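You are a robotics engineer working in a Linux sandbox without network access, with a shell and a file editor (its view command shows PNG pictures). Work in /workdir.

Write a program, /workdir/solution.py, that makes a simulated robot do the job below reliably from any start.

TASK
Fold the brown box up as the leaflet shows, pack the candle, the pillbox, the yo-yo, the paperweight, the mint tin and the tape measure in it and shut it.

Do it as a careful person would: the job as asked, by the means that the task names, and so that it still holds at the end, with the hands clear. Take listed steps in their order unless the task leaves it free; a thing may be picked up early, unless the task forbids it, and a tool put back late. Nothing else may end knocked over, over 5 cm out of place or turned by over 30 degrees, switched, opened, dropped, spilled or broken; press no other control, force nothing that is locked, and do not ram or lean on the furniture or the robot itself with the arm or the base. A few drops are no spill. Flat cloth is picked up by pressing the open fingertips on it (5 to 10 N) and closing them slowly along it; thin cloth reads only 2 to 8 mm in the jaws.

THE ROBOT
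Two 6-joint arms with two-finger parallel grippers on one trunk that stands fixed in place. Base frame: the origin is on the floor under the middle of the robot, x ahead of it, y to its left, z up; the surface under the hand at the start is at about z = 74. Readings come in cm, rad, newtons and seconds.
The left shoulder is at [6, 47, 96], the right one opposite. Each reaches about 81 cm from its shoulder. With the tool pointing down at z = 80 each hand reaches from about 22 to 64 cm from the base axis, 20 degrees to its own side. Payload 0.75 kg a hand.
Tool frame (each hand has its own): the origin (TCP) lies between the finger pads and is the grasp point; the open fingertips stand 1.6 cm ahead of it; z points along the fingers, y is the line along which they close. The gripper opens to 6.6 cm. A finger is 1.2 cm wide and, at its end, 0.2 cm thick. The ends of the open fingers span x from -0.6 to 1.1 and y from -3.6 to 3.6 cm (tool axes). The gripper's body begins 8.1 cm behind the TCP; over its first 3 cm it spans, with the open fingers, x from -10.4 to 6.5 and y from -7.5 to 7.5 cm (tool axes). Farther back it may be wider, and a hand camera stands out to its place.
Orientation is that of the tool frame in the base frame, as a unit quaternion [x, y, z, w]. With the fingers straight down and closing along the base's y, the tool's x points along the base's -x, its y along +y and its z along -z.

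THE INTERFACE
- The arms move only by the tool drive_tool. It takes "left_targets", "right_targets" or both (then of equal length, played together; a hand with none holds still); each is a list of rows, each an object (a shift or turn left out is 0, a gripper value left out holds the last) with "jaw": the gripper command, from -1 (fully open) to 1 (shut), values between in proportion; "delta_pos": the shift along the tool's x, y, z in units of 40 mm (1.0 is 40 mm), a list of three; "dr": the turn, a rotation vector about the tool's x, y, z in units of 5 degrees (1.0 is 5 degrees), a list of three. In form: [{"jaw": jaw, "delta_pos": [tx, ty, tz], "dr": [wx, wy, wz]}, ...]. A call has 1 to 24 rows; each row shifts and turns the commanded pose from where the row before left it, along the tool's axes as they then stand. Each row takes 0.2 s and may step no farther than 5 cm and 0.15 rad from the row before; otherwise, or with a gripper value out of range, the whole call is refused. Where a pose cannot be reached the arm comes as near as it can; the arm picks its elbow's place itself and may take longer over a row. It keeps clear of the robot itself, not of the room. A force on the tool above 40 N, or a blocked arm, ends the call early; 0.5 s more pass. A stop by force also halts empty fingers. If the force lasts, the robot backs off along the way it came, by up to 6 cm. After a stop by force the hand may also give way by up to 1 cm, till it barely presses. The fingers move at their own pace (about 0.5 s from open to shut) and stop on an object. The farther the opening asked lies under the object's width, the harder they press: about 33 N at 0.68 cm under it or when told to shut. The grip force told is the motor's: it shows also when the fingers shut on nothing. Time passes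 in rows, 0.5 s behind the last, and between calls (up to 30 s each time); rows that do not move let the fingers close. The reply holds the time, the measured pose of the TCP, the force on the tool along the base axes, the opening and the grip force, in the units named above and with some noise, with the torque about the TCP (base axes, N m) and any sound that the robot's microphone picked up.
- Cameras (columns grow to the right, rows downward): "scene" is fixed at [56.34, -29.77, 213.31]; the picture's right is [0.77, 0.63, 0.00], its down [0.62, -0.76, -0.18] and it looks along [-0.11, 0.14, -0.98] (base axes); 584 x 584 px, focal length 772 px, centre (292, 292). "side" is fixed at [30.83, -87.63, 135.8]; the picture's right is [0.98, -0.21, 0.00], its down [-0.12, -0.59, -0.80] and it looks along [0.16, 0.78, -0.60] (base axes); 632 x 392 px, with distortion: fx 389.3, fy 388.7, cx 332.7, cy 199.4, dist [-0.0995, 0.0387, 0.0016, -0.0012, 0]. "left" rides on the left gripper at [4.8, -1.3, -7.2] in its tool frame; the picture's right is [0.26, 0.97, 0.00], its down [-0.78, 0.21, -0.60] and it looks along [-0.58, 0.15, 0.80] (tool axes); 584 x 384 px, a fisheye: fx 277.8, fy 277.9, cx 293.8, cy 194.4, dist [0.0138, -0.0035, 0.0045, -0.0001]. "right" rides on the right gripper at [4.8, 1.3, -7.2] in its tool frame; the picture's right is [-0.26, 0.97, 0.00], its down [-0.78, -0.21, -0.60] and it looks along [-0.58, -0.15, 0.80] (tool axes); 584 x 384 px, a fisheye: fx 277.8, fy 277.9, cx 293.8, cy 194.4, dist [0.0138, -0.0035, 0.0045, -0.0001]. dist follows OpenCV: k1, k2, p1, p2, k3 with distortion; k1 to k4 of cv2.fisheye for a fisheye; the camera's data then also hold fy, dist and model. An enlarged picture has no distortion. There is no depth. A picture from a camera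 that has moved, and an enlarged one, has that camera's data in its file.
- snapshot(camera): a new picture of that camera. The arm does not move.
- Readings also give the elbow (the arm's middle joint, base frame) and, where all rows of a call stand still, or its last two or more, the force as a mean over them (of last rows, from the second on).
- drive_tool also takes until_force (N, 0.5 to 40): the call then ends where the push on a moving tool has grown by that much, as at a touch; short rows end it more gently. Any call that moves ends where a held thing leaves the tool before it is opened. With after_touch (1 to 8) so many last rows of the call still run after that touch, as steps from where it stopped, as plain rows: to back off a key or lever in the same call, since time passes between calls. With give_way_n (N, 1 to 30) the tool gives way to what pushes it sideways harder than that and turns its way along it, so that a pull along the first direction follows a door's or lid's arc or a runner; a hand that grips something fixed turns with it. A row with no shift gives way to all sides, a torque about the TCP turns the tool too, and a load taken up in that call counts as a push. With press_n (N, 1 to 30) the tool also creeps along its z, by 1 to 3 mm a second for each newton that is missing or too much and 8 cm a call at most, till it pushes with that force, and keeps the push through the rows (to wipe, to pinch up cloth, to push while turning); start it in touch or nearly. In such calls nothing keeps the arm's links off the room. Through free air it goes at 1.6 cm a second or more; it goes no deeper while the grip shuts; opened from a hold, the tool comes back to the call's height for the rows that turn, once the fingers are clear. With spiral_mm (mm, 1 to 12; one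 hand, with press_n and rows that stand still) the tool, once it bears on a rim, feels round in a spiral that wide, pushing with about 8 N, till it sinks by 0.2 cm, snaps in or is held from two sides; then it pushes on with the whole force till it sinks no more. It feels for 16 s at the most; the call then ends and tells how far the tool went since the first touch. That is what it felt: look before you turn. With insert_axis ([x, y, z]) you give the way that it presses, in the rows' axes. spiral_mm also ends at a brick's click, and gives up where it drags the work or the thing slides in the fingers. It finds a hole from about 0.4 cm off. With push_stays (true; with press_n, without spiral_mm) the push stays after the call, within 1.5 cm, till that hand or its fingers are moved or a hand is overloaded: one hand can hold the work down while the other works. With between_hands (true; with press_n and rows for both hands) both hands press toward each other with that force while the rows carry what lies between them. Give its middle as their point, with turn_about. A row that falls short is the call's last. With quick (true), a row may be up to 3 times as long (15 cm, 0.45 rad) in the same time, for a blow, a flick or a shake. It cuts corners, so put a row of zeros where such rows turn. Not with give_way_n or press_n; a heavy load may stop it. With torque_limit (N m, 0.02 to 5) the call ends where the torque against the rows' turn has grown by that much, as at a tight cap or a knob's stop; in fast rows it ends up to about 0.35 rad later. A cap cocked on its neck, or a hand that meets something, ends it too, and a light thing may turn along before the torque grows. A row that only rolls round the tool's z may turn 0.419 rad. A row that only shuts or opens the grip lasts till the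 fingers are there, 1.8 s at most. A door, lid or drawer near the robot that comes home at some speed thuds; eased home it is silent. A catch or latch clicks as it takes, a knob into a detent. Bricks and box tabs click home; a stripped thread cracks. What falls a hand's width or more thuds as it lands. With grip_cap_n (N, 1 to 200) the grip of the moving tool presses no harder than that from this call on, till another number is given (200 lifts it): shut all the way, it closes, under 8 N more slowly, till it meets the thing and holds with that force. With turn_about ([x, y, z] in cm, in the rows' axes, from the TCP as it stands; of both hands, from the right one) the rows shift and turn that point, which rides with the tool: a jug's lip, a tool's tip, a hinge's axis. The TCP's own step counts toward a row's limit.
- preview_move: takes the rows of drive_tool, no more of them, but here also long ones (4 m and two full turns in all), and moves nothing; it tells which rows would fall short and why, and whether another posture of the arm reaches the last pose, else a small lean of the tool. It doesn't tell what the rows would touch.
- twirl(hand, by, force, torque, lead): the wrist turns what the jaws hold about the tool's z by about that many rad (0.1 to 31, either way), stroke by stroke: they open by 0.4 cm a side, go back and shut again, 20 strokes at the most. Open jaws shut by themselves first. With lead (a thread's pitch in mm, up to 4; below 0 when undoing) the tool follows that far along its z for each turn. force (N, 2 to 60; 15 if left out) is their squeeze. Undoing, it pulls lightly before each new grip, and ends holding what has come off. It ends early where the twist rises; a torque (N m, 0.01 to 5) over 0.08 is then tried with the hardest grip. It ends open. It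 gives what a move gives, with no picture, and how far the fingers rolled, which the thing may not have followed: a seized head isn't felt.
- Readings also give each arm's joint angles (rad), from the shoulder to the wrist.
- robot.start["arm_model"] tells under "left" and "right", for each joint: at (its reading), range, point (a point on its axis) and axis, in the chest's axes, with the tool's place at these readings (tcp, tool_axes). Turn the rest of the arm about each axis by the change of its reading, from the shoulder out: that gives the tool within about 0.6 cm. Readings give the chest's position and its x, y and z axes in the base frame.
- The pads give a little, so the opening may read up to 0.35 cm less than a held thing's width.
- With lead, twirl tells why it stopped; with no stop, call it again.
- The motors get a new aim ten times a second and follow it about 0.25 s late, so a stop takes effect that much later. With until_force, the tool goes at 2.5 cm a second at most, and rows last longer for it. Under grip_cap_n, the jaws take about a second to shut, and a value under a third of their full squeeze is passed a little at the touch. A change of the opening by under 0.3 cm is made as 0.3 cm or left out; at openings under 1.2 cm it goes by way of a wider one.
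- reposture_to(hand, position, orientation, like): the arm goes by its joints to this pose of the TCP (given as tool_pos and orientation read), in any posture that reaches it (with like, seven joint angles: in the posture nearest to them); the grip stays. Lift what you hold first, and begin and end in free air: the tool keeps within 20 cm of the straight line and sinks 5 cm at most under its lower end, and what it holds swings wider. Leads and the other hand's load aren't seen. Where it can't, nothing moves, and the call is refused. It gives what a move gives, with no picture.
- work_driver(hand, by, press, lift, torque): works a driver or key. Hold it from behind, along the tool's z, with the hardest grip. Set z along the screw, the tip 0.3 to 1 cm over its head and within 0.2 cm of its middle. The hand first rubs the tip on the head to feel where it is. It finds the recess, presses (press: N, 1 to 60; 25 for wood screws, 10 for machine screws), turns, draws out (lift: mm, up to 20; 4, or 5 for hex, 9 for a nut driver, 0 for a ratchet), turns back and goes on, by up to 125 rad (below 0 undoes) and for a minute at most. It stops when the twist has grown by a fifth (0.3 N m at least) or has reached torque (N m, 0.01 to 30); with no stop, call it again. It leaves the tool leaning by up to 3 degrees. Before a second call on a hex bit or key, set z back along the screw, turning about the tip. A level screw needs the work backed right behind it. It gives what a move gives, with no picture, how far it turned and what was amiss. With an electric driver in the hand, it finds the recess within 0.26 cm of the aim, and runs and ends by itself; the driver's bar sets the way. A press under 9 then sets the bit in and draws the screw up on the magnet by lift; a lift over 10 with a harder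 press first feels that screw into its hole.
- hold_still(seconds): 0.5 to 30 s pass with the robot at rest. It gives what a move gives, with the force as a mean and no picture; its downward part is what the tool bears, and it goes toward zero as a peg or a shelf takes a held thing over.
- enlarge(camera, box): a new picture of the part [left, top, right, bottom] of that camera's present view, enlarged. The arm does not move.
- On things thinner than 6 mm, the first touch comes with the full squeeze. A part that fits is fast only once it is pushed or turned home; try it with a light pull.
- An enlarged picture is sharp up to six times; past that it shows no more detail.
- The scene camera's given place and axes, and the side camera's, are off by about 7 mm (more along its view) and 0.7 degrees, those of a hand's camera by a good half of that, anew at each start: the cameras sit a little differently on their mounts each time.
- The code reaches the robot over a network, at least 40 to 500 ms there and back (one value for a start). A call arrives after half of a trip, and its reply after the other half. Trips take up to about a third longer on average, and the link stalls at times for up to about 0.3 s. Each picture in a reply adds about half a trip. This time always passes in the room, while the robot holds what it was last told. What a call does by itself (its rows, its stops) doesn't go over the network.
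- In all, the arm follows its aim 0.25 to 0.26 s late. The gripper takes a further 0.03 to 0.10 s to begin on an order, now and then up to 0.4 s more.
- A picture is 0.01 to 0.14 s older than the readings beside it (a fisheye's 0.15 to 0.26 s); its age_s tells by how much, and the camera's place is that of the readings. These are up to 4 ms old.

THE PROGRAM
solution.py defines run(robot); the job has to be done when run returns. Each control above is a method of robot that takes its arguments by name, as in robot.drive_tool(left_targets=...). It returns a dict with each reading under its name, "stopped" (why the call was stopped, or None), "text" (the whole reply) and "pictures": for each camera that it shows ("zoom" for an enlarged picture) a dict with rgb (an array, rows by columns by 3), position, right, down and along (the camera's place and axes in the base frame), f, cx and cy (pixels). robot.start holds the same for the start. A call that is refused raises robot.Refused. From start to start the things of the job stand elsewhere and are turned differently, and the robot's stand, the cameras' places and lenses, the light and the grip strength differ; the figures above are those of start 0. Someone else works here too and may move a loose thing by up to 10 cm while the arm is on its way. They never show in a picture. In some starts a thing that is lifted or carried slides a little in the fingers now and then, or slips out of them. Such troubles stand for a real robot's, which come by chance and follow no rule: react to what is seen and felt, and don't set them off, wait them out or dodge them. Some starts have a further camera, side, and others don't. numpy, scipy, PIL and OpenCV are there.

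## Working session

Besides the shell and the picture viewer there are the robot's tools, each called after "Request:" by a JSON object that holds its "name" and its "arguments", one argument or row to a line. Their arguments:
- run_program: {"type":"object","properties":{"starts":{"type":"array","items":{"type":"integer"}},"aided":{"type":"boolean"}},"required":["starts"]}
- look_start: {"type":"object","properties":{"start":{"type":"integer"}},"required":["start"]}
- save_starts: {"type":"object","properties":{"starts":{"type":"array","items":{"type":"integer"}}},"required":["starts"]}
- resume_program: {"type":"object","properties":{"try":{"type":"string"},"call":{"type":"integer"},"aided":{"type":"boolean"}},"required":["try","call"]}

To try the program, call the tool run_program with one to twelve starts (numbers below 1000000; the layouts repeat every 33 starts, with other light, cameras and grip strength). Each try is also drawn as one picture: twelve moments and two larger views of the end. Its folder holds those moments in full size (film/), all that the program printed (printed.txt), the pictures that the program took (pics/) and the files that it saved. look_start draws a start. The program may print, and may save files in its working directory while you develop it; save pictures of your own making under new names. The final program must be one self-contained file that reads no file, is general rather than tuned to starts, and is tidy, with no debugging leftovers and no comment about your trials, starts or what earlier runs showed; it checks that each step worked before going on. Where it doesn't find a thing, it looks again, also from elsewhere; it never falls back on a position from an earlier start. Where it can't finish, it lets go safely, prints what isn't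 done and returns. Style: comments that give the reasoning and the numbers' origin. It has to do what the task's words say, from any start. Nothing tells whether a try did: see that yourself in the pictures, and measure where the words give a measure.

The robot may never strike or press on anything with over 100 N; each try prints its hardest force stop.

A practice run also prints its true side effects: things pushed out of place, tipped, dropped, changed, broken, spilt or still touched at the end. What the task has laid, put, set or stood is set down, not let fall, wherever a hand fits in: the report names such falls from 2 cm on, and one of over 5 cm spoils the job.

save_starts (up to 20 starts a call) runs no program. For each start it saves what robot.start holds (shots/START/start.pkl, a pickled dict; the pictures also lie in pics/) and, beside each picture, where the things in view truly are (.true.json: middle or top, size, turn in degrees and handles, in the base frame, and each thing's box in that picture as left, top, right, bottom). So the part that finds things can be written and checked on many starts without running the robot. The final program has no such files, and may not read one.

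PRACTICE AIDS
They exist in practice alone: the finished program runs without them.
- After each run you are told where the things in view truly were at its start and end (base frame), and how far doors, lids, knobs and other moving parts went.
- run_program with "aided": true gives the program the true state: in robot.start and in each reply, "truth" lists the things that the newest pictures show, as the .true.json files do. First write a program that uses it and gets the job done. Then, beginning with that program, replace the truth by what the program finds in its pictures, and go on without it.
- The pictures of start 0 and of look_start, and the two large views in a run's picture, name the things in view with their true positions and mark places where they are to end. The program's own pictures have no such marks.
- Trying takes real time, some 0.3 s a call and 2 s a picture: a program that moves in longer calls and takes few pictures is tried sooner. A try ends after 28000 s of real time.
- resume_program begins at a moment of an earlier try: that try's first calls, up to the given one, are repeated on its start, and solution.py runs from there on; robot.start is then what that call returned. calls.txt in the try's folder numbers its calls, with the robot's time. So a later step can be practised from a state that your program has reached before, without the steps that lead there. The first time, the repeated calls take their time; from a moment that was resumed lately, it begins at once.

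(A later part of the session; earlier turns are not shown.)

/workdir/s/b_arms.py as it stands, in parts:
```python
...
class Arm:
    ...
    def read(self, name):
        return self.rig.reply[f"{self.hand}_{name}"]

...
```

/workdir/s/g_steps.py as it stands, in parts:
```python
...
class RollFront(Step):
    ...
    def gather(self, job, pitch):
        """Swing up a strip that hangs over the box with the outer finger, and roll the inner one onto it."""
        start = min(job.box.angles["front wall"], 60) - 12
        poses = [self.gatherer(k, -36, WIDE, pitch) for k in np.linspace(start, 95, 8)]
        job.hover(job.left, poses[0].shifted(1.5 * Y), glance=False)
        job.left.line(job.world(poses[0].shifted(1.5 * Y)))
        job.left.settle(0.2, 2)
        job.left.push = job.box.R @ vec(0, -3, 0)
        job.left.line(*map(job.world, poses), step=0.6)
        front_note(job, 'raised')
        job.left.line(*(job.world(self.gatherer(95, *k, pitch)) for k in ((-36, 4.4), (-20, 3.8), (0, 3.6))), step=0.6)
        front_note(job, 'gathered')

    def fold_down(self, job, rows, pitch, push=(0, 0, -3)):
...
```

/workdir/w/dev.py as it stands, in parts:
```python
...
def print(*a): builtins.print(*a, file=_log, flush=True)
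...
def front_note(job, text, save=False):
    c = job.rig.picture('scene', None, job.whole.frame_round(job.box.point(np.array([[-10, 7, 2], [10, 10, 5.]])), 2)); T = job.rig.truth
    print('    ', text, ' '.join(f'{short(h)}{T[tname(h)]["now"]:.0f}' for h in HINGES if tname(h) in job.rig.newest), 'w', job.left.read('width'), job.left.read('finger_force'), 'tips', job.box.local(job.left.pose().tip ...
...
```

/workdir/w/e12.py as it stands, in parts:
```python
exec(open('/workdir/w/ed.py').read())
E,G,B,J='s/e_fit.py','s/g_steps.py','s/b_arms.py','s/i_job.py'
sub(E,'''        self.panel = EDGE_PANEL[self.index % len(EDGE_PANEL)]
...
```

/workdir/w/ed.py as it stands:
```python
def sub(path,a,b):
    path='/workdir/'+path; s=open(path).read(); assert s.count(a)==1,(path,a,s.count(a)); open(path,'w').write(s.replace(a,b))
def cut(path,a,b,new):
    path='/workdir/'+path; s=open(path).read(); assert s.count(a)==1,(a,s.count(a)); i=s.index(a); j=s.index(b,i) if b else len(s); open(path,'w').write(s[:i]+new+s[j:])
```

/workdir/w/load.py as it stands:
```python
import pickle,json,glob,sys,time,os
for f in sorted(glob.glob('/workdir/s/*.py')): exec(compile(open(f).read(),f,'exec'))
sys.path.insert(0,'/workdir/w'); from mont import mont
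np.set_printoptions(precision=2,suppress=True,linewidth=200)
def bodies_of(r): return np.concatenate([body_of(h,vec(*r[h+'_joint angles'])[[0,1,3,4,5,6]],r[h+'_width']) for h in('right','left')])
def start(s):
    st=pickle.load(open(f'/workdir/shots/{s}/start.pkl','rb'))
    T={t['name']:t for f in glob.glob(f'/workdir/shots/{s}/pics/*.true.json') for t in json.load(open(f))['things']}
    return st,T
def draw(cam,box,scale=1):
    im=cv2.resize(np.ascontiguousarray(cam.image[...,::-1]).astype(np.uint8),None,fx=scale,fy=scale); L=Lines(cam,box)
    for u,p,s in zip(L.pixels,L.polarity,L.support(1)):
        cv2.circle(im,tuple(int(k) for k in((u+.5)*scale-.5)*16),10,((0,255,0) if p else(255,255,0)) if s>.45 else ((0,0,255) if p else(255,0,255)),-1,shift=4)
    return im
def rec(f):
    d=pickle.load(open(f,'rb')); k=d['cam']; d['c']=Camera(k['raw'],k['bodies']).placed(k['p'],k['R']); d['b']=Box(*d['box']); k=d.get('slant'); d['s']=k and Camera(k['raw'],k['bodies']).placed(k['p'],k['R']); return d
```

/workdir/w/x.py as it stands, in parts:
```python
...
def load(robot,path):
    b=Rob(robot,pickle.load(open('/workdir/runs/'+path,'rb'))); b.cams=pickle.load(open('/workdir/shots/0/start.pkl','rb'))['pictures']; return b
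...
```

```bash
cd /workdir; cat s/f_room.py; sed -n '100,226p' s/a_geo.py
```

```text
# ------------------------------------------------------------------------------------------ the table's map

CARD_WARMTH = 0.46      # how much warmer card is than the grey table, under any light
BOARD_TOP, THING_TOP, BASKET_TOP = 0.9, 3.6, 7.6       # heights over the table


def neutral_of(view, seen):
    """Warmth and lightness of the table, the commonest bright and colourless surface in a view."""
    warm, light = warmth(view)[seen], lightness(view)[seen]
    plain = (abs(warm) < 0.25) & (light > np.percentile(light, 35))
    counts, edges = np.histogram(warm[plain], 25, (-0.25, 0.25))
    common = plain & (abs(warm - edges[counts.argmax()] - 0.01) < 0.03)
    return np.median(warm[common]), np.median(light[common])


def find_box(camera, box, turns):
    """Slide the box's silhouette over the card-coloured parts of the table, turned by each of `turns`."""
    grid = Grid((0, -90), (90, 45), 0.5)
    view, seen = grid.view(camera, TABLE), ~camera.misses(grid.points(TABLE))
    neutral, table_light = neutral_of(view, seen)
    card = np.clip((warmth(view) - neutral) / CARD_WARMTH * 2 - 1, -1, 1)
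    card[~seen | ((card < 0) & (lightness(view) < table_light - 0.7))] = 0      # the robot hides what lies there
    patch = Grid(box.origin[:2] - 40, box.origin[:2] + 40.1, grid.cell)
    shape = box.cast(camera.p, unit(patch.points(TABLE) - camera.p))[1] >= 0
    rim = morph(shape, cv2.MORPH_DILATE, 4) & ~shape
    # The rim weighs as much as the shape, so a stretch of wooden floor scores nothing.
    template = (shape / shape.sum() - rim / rim.sum()).astype(np.float32)
    best = (-np.inf,)
    for angle in turns:
        turned = cv2.warpAffine(template, cv2.getRotationMatrix2D((80, 80), -float(angle), 1), (161, 161))
        score = cv2.filter2D(card.astype(np.float32), -1, turned, borderType=cv2.BORDER_CONSTANT)
        cell = np.unravel_index(score.argmax(), score.shape)
        best = max(best, (score[cell], *grid.xy[cell], angle))
    score, x, y, angle = best
    return box.moved((x, y, TABLE), (box.yaw + angle + 180) % 360 - 180), score


def parts_of(mask):
    """The connected parts of a mask, largest first."""
    count, labels, stats, _ = cv2.connectedComponentsWithStats(mask.astype(np.uint8))
    return [labels == k for k in sorted(range(1, count), key=lambda k: -stats[k, cv2.CC_STAT_AREA])]


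def filled(shape, corners):
    return cv2.fillPoly(np.zeros(shape, np.uint8), [np.round(corners).astype(np.int32)], 1) > 0


def points_of(mask):
    return cv2.findNonZero(mask.astype(np.uint8))


class Room:
    """Where the table ends and how high the things on it stand."""
    LEVELS = vec(0, 1.6, 4.2, 6.2, 8.3, 11, 15, 20)

    def __init__(self, cameras, blank):
        """The pictures differ in where the arms stand; the brightest of them shows each spot."""
        self.caution = 0.0      # room that is asked on top, after a move was refused
        grid = self.grid = Grid((5, -85), (90, 65), 0.4)
        views = np.array([grid.view(camera, TABLE) for camera in cameras])
        behind = np.array([camera.misses(grid.points(TABLE)) for camera in cameras])
        brightest = (np.array([blur(lightness(view), 2) for view in views]) - 9 * behind).argmax(0)
        view, seen = np.take_along_axis(views, brightest[None, ..., None], 0)[0], ~behind.all(0)
        self.neutral, self.light = neutral_of(view, seen)
        warm, light = blur(warmth(view), 1) - self.neutral, lightness(view) - self.light
        on_blank = morph(panel_under(blank.local(grid.points(TABLE))[..., :2]) >= 0, cv2.MORPH_DILATE, 5)

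        blue = parts_of(morph(seen & (warm < -0.25), cv2.MORPH_CLOSE, 1))
        if not blue:
            raise Unfinished("the board is not in view")
        board = filled(seen.shape, cv2.boxPoints(cv2.minAreaRect(points_of(blue[0]))))
        self.off_board = grid.distance_to(board)
        open_ground = morph(seen, cv2.MORPH_ERODE, 2) & ~on_blank & (self.off_board > 1.5)

        # The table's near edge is the line that best parts its grey from the wooden floor and the robot's stand.
        near = open_ground & (abs(grid.xy[..., 1]) < 45) & (grid.xy[..., 0] < 55)
        votes, lines = np.where((abs(warm) < 0.12) & (light > -0.45), 1, -1)[near], []
        for heading in range(-70, 71, 2):
            inward = vec(cos(heading), sin(heading))
            below, marks = np.histogram(grid.xy[near] @ inward, np.arange(0, 40, grid.cell), weights=votes)
            lines.append((np.cumsum(below).min() + votes[grid.xy[near] @ inward < 0].sum(),
                          marks[np.cumsum(below).argmin() + 1], *inward))
        self.edge = vec(*min(lines)[1:])

        # Leaflet and baskets are cream-coloured, a little warmer than the table even where that is shaded.
        standing = open_ground & (abs(warm) > 0.055) & (self.support(grid.xy) > 2)
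        self.height = np.select([self.off_board < -1.8, board], [THING_TOP, BOARD_TOP], 0.0)
        brown = morph(warm > 0.2, cv2.MORPH_OPEN, 2)
        for part in parts_of(morph(morph(standing, cv2.MORPH_OPEN, 1), cv2.MORPH_CLOSE, 2)):
            if part.sum() * grid.cell ** 2 > 25:
                part = filled(part.shape, cv2.convexHull(points_of(part)))
                if len(parts_of(part & brown)) > 4:
                    # The leaflet, known by its many drawings, leans back: it rises by 1.3 cm a cm at most.
                    self.height[part] = (1 + 1.3 * grid.cell * np.cumsum(part, axis=1))[part]
                else:
                    self.height[morph(part, cv2.MORPH_DILATE, 3)] = BASKET_TOP
        self.clear = np.array([grid.distance_to(self.height > max(level - 0.6, 0)) for level in self.LEVELS])

    def support(self, points):
        """How far inside the table's edge the points lie."""
        return points[..., :2] @ self.edge[1:] - self.edge[0]

    def clearance(self, points):
        """Level distance from each point to the nearest thing that stands as high."""
        level = np.clip(np.searchsorted(self.LEVELS, points[..., 2] - TABLE, "right") - 1, 0, None)
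        cells = np.clip(np.round(self.grid.cells(points)), 0, vec(*self.height.shape[::-1]) - 1).astype(int)
        return self.clear[level, cells[..., 1], cells[..., 0]]

    def ease(self, hand, p, R):
        return np.minimum(ease(hand, p, R), self.clearance(outline_of(p, R)).min(-1) - 0.8) - self.caution


class Need(NamedTuple):
    """What a step asks of one arm: any one of the ways, each a few key poses in the box frame."""
    hand: str
    ways: dict


class Places:
    """Many places for the box, judged all at once."""

    def __init__(self, room, origins, yaws):
        self.room, self.origins, self.yaws = room, origins, yaws
        self.R = turn(UP, yaws)

    def points(self, local):
        return self.origins[:, None] + local @ np.swapaxes(self.R, 1, 2)

    def only(self, chosen):
        return Places(self.room, self.origins[chosen], self.yaws[chosen])

    def footing(self, box):
        """Room round the box; its floor and side walls have to lie on the table."""
        clear = self.room.clearance(self.points(box.local(box.edges()[::4]))).min(1) - 0.6
        reach = HALF_WIDTH + (4.2 if box.angles["near side"] < 50 else 0)
        feet = [(-reach, 0, 0)] + [(-9, y, 0) for y in (-8, 8)] + [(-7, -26, 0)]
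        return np.minimum(clear, self.room.support(self.points(np.array(feet))).min(1))

    def ease(self, hand, poses):
        p, R = self.points(np.array([pose.p for pose in poses])), self.R[:, None] @ np.array([pose.R for pose in poses])
        return np.fmin(self.room.ease(hand, p, R).min(1), wrist_ease(inverse(hand, p, R)))

    def suit(self, needs):
        worst = np.full(len(self.yaws), 9.0)
        for need in needs:
            worst = np.minimum(worst, np.max([self.ease(need.hand, poses) for poses in need.ways.values()], 0))
        return worst


def place_of(room, box):
    return Places(room, box.origin[None], vec(box.yaw))


def best_way(room, box, need):
    """The first way that has room enough, or else the roomiest."""
    here = place_of(room, box)
    return max(need.ways, key=lambda way: min(here.ease(need.hand, need.ways[way])[0], 0.5))


def better_place(room, box, needs, later, carry):
    """Where to move the box for `needs`, with an eye on `later`; None if it is as well off where it is."""
    here = place_of(room, box)
    now = min(here.suit(needs)[0], here.footing(box)[0] + 1)
    if now >= 0:
        return None
    yaws = np.arange(-60, 36, 4.0) if carry.turns else box.yaw
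    x, y, yaw = (k.ravel() for k in np.meshgrid(np.arange(26, 50.0), np.arange(-38, -4.0), yaws))
    places = Places(room, np.c_[x, y, np.full_like(x, TABLE)], yaw)
    least = min(here.footing(box)[0], 0.3) - 0.3
    for share in (1, 0.75, 0.5, 0.25):      # the way there has to be as free as the place itself
        on_the_way = Places(room, box.origin + (places.origins - box.origin) * share,
                            box.yaw + (places.yaws - box.yaw) * share)
        places = places.only(on_the_way.footing(box) >= least)
        if not len(places.yaws):
            return None
    suit = np.minimum(places.suit(needs + [carry.need]), places.footing(box) + 1)
    trip = np.linalg.norm(places.origins - box.origin, axis=1) + abs(places.yaws - box.yaw) / 4
    best = np.argmax(np.minimum(suit, 1.5) + 0.3 * np.clip(places.suit(later), -4, 1) - 0.02 * trip)
    return box.moved(places.origins[best], places.yaws[best]) if suit[best] > now + 0.3 else None
    return straddle(tip - (out * cos(roll) + UP * sin(roll)) * width, out, roll, width, sign, opening)


# ----------------------------------------------------------------------------------------------- arm model
# Link lengths and joint ranges are those of robot.start["arm_model"]; the arms mirror each other.

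SIDE = {"right": 1, "left": -1}
UPPER_ARM, FOREARM, HAND = vec(6, 0, 30), 30.0, 19.97
JOINT_RANGE = np.array([[-3.05, 3.05], [-1.81, 1.22], [0.04, 3.1], [-3.05, 3.05], [-1.83, 2.19],
                        [-3.05, 3.05]])
# Radians that each joint yields per N m; the drives are soft enough to press by aiming past a surface.
SOFTNESS = vec(6, 2.5, 2.5, 10, 14, 40) / 1000
# Radians that each joint hangs below its aim when the upper arm, the forearm or the hand stands out level.
DROOP = np.array([[0, 0, 0], [12.7, 12.3, 1.75], [0, 4.8, 0.7], [0, 0, 4.6], [0, 0, 4.6], [0, 0, 0]]) / 1000
# Radians by which friction leaves each joint short of its aim; the shoulder's share grows with its load.
DEAD_BAND, DEAD_BAND_PER_SAG = vec(2.2, 3, 6.5, 1.9, 3.4, 2.6) / 1000, vec(0, 0.54, 0, 0, 0, 0)
# Points on the hand's outline in tool axes: fingers, finger rail, hand camera and the larger camera housing.
HAND_OUTLINE = np.array([(x, s * y, z) for s in (1, -1) for x, y, z in (
    (0.3, 3.5, 1.6), (0, 4.8, -1.4), (0, 5.4, -2.8), (0, 6, -4.4), (2.5, 7.5, -7.3), (-2.5, 7.5, -7.3),
    (6.2, 2, -6.6), (-10.7, 2.5, -9))])


def shoulder(hand):
    return vec(6, -47 * SIDE[hand], 96)


def linkage(hand, q):
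    """Tool place and axes at these joint angles, with a point on each joint's axis and its direction."""
    mirror = SIDE[hand]
    p, R, points, axes = shoulder(hand), np.eye(3), [], []
    links = (0 * UP, UPPER_ARM, FOREARM * UP, 0 * UP, 0 * UP, HAND * UP)
    for angle, axis, link in zip(q, (mirror * UP, Y, Y, mirror * UP, Y, mirror * UP), links):
        points.append(p)
        axes.append(R @ axis)
        R = R @ spin(axis * angle)
        p = p + R @ link
    return p, R, np.array(points), np.array(axes)


def forward(hand, q):
    return Pose(*linkage(hand, q)[:2])


def inverse(hand, p, R):
    """Elbow-up joint angles for one pose or for arrays of poses; NaN where the arm is too short."""
    wrist = p - R[..., 2] * HAND - shoulder(hand)
    out = np.hypot(wrist[..., 0], wrist[..., 1])
    upper, kink = np.linalg.norm(UPPER_ARM), np.arctan2(UPPER_ARM[0], UPPER_ARM[2])
    with np.errstate(invalid="ignore"):
        elbow = np.arccos((out ** 2 + wrist[..., 2] ** 2 - upper ** 2 - FOREARM ** 2) / (2 * upper * FOREARM))
    heading = np.arctan2(wrist[..., 1], wrist[..., 0])
    lift = np.arctan2(out, wrist[..., 2]) - np.arctan2(FOREARM * np.sin(elbow), upper + FOREARM * np.cos(elbow))
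    ch, sh, cp, sp = np.cos(heading), np.sin(heading), np.cos(lift + elbow), np.sin(lift + elbow)
    forearm = np.stack([np.stack([ch * cp, sh * cp, -sp], -1), np.stack([-sh, ch, 0 * ch], -1),
                        np.stack([ch * sp, sh * sp, cp], -1)], -2)
    M, mirror = forearm @ R, SIDE[hand]
    return np.stack([mirror * heading, lift - kink, elbow + kink, mirror * np.arctan2(M[..., 1, 2], M[..., 0, 2]),
                     np.arccos(np.clip(M[..., 2, 2], -1, 1)),
                     mirror * np.arctan2(M[..., 2, 1], -M[..., 2, 0])], -1)


def body_of(hand, q, opening=WIDE):
    """Balls, as rows of centre and radius, that cover the arm and its hand."""
    p, R, points, _ = linkage(hand, q)
    links = [(*(a + (b - a) * k), 6.0) for a, b in ((points[1], points[2]), (points[2], points[4]))
             for k in np.linspace(0, 1, 7)]
    fingers = [(0.3, s * (opening / 2 + 0.27 * k), TIP - k, 0.9 + 0.3 * k) for s in (1, -1)
               for k in (0, 1, 2.2, 3.6, 5.2)]
    balls = np.array(fingers + [(0, 5, -9, 4), (0, -5, -9, 4), (0, 0, -13, 7), (-7.5, 0, -12, 5), (5, 0, -8, 2.5)])
    return np.r_[links, np.c_[p + balls[:, :3] @ R.T, balls[:, 3]]]


def hidden_by(balls, eye, points):
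    """Which of the points the balls hide from the eye."""
    centres, radii = balls[:, :3] - eye, balls[:, 3]
    squares = (centres ** 2).sum(1)
    along = unit(points - eye) @ centres.T
    return ((along > 0) & (squares - along ** 2 < radii ** 2) & (squares > (radii + 2) ** 2)).any(-1)


def gap_between(balls, others):
    return (np.linalg.norm(balls[:, None, :3] - others[:, :3], axis=-1) - balls[:, None, 3] - others[:, 3]).min()


def outline_of(p, R):
    return p[..., None, :] + HAND_OUTLINE @ np.swapaxes(R, -1, -2)


def ease(hand, p, R):
    """How much room, roughly in cm, the arm has to spare at these poses; below 0 it cannot work there.

    It keeps off the stretched elbow, the straight wrist, the joints' ends (the shoulder needs some travel
    left to press with) and the robot's own platform, which the robot refuses to come nearer than x = 18."""
    q = inverse(hand, p, R)
    stretch = 60.0 - np.linalg.norm(p - R[..., 2] * HAND - shoulder(hand), axis=-1)
    body = outline_of(p, R)
    platform = (body[..., 0] - np.where(body[..., 2] < 86, 19.3, 16)).min(-1)
    joints = np.minimum.reduce([(1.15 - q[..., 1]) * 25, (q[..., 4] - 0.27) * 12, (2.1 - q[..., 4]) * 12,
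                                (2.9 - abs(q[..., 3])) * 12, (2.95 - abs(q[..., 5])) * 12])
    return np.fmin(np.minimum(stretch, platform), joints)


def wrist_ease(q):
    """As `ease`, for how near the wrist comes to straight between poses; it would have to spin round there."""
    bend = q[..., 4] * np.exp(1j * q[..., 3])
    way = np.roll(bend, -1, -1) - bend
    way[..., -1] = 0
    share = np.clip(-(bend * way.conj()).real / (abs(way) ** 2 + 1e-9), 0, 1)
    return (abs(bend + share * way).min(-1) - 0.27) * 12


def reaches(hand, poses, spare=0.0):
    return ease(hand, np.array([k.p for k in poses]), np.array([k.R for k in poses])).min() >= spare


def eased(hand, pose, about=None, spare=0.0):
    """The pose leant toward the shoulder, about the fingertips, just as far as it takes to reach it."""
    axis = unit(np.cross(pose.p - shoulder(hand), UP))
    leant = [pose.turned(turn(axis, k), pose.tips if about is None else about) for k in range(45)]
    room = ease(hand, np.array([k.p for k in leant]), np.array([k.R for k in leant]))
    return leant[np.argmax(np.minimum(room, spare))]


def sag_of(hand, q):
    """How far the arm's own weight turns each joint from its aim."""
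    _, R, points, axes = linkage(hand, q)
    return np.cross(axes, DROOP @ unit(np.array([points[2] - points[1], points[4] - points[2], R[:, 2]]))) @ -UP
```

```bash
cd /workdir; python3 - <<'E'
exec(open('/workdir/w/ed.py').read())
p='s/g_steps.py'
sub(p,"        front_note(job, 'raised')\n","")
sub(p,"        front_note(job, 'gathered')\n","")
E
cp -r s w/s_bak17a; python3 w/mock.py 3; cat w/t29.py; python3 - <<'E'
import json
for t in json.load(open('/workdir/shots/3/pics/000_scene.true.json')) if isinstance(json.load(open('/workdir/shots/3/pics/000_scene.true.json')),list) else json.load(open('/workdir/shots/3/pics/000_scene.true.json'))['things']:
    if 'brown box ' not in t['name']: print({k:v for k,v in t.items() if k in('name','centre','yaw','size')})
E
```

```text
Stopped (a pose is out of the left arm's reach); looking again.
Stopped (a pose is out of the left arm's reach); looking again.
Stopped (a pose is out of the left arm's reach); looking again.
Stopped (a pose is out of the left arm's reach); looking again.
Stopped (a pose is out of the left arm's reach); looking again.
3 t1108 n510 cpu23 cal6 cal>(26,-31,-53) cal4 Foldtns>(33,-37,-60) Earbei>(44,-31,-60) Foldtwt>(43,-33,-56) RaiseFtfw>(31,-38,-56) RaiseFtfw>(26,-29,-32) [RaiseFtfw -5.0] [RaiseFtfw -0.8] RollFriis>(31,-24,-44) [RollFriis -6.2] Foldtfw>(36,-25,-32) Foldtnw>(47,-35,-56) Foldtnw>(49,-33,-56) [Foldtnw -0.7] Foldftt>(49,-29,-48) [Foldftt -0.2] [BackEatbe -25.6] [RaiseBtbw -4.6] [RaiseBtbw -25.6] Packttm>(26,-36,-12) Packttm>(32,-28,-8) Packttm>(32,-27,0) Shutstl>(26,-22,-4) [Shutstl -2.4] [Shutstl -3.9] maxpitch 25 | BAD carry:0.5/-4.8 Foldtfs:1.8/-0.4 Earbei:2.5/-0.4 RaiseFtfw:-0.9/-2.2 RollFriis:-6.2/2.6 Foldtfw:1.0/-5.4 Shutstl:-2.2/2.4 | GAP 
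exec(open('/workdir/w/mock.py').read().split("if __name__")[0])
def setup(n):
    st,T=start(n); r=Robot(st); j=Mock(r); j.T=T; r.cmd={a.hand:a.sent[:2] for a in j.rig.arms}; j.log=[]; j.survey(); return j,T
def picture(j,boxes=(),S=7):
    g=Grid((0,-80),(90,50),1/S); v=np.ascontiguousarray(g.view(j.whole,TABLE)[...,::-1]).astype(np.uint8); h=j.room.grid.look_up(j.room.height,g.xy)
    v[h>1.2]=v[h>1.2]*.6+(0,0,100); v[abs(j.room.support(g.xy))<.15]=(0,255,255); v[abs(g.xy[...,0]-19.3)<.1]=(255,0,255)
    for b,c in boxes:
        for p in g.cells(b.edges()): cv2.circle(v,(int(p[0]),int(p[1])),1,c,-1)
    for x in range(10,90,10):
        for y in range(-70,50,10): p=g.cells(vec(x,y)); cv2.drawMarker(v,(int(p[0]),int(p[1])),(255,255,255),0,5)
    return np.ascontiguousarray(v.transpose(1,0,2)[::-1,::-1])
if __name__=='__main__':
    j,T=setup(3); print(j.room.edge,j.box.origin,j.box.yaw,[(k,v['centre']) for k,v in T.items() if 'brown' not in k]); cv2.imwrite('/workdir/w/m.png',picture(j,[(j.box,(0,255,0))]))
{'name': 'brown box', 'centre': [27.2, -34.8, 74.1], 'size': [20.3, 17.3, 0.3], 'yaw': 127.0}
{'name': 'candle', 'centre': [52.2, 1.9, 76.2], 'size': [4.6, 4.6, 2.6], 'yaw': 140.0}
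{'name': 'pillbox', 'centre': [45.3, 7.7, 75.8], 'size': [3.9, 3.9, 1.8], 'yaw': 140.0}
{'name': 'yo-yo', 'centre': [46.4, -5.0, 76.2], 'size': [5.0, 5.0, 2.6], 'yaw': 140.0}
{'name': 'paperweight', 'centre': [39.5, 0.8, 75.9], 'size': [5.2, 4.5, 2.0], 'yaw': 140.0}
{'name': 'mint tin', 'centre': [40.6, -11.8, 75.7], 'size': [4.2, 5.6, 1.7], 'yaw': 140.0}
{'name': 'tape measure', 'centre': [33.8, -5.9, 75.7], 'size': [5.0, 5.5, 1.7], 'yaw': 140.0}
```

View /workdir/shots/3/pics/000_scene.png

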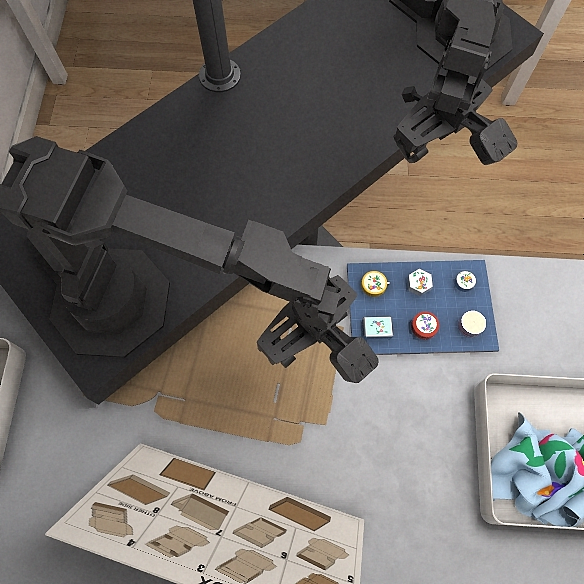

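```bash
cd /workdir; python3 w/t29.py; for n in 20 21 22 23 24 25 26 27 28 29 30 31; do python3 w/mock.py $n > /tmp/m$n.txt 2>&1 & done; wait; cat /tmp/m2?.txt /tmp/m3[01].txt | cut -c1-420; nproc
```

```text
[21.2   0.69 -0.72] [ 27.2 -34.8  74. ] -53.0 [('candle', [52.2, 1.9, 76.2]), ('pillbox', [45.3, 7.7, 75.8]), ('yo-yo', [46.4, -5.0, 76.2]), ('paperweight', [39.5, 0.8, 75.9]), ('mint tin', [40.6, -11.8, 75.7]), ('tape measure', [33.8, -5.9, 75.7])]
20 t1272 n538 cpu106 Foldtns>(42,-13,-2) Earbei>(37,-16,-4) RollFriis>(39,-12,4) maxpitch 5 | BAD  | GAP RollFriis:-0.8
21 t1413 n591 cpu101 cal>(46,-11,-30) Foldtfs>(48,-13,-30) Foldtfs>(49,-13,-30) Earbei>(41,-22,-4) RaiseFtfw>(41,-18,0) RollFriis>(41,-11,0) Packttm>(42,-11,16) Shutstl>(42,-8,8) maxpitch 0 | BAD  | GAP RollFriis:-1.5
22 t1331 n566 cpu106 Foldtfs>(42,-16,-8) Earfei>(39,-19,-8) RollFriis>(43,-10,-8) BackEatbe>(41,-11,12) Shutstl>(41,-9,4) maxpitch 0 | BAD carry:-1.5/8.6 | GAP RollFriis:-1.5
23 t1245 n534 cpu100 cal>(38,-16,-24) Foldtns>(42,-16,-24) Earfei>(39,-20,0) RollFriis>(39,-12,4) maxpitch 25 | BAD  | GAP RollFriis:-0.8
24 t1349 n566 cpu103 Foldtns>(44,-14,9) Foldtfs>(44,-14,-12) Earfei>(40,-20,-8) RollFriis>(43,-10,-8) BackEatbe>(41,-11,12) maxpitch 30 | BAD carry:-1.5/9.0 | GAP RollFriis:-1.5
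25 t1280 n542 cpu99 cal>(41,-11,-18) Earfei>(37,-17,-8) RollFriis>(39,-12,4) maxpitch 5 | BAD  | GAP RollFriis:-0.8
26 t1366 n575 cpu106 cal>(45,-12,-5) Foldtfs>(43,-13,-8) Earbei>(42,-23,-8) RaiseFtfw>(42,-19,8) RollFriis>(42,-10,8) Packttm>(42,-11,16) Shutstl>(42,-8,8) maxpitch 25 | BAD  | GAP RollFriis:-0.8
27 t1281 n541 cpu96 Foldtns>(41,-8,-13) Earbei>(37,-17,-8) RollFriis>(39,-12,4) maxpitch 5 | BAD  | GAP RollFriis:-0.8
28 t1246 n531 cpu94 Foldtfs>(43,-14,-12) Earfei>(38,-18,-8) RollFriis>(39,-12,4) maxpitch 25 | BAD  | GAP RollFriis:-0.8
29 t1232 n528 cpu100 cal>(40,-17,-11) Earfei>(36,-22,0) RollFriis>(39,-12,4) Packttm>(35,-14,4) maxpitch 25 | BAD  | GAP RollFriis:-0.8
30 t1319 n560 cpu106 cal>(40,-12,-33) Foldtfs>(42,-14,-33) Earfei>(37,-18,-12) RollFriis>(39,-12,4) Shutstl>(38,-10,4) maxpitch 5 | BAD  | GAP RollFriis:-0.8
31 t1369 n571 cpu101 Foldtns>(46,-11,20) [Foldtns -0.6] [Foldtns -0.6] Foldtfs>(43,-13,-8) Earbei>(43,-25,-8) RaiseFtfw>(43,-11,-8) BackEatbe>(43,-10,20) Shutstl>(43,-8,8) maxpitch 5 | BAD Foldtns:-1.5/9.0 | GAP RollFriis:-1.5
2
```

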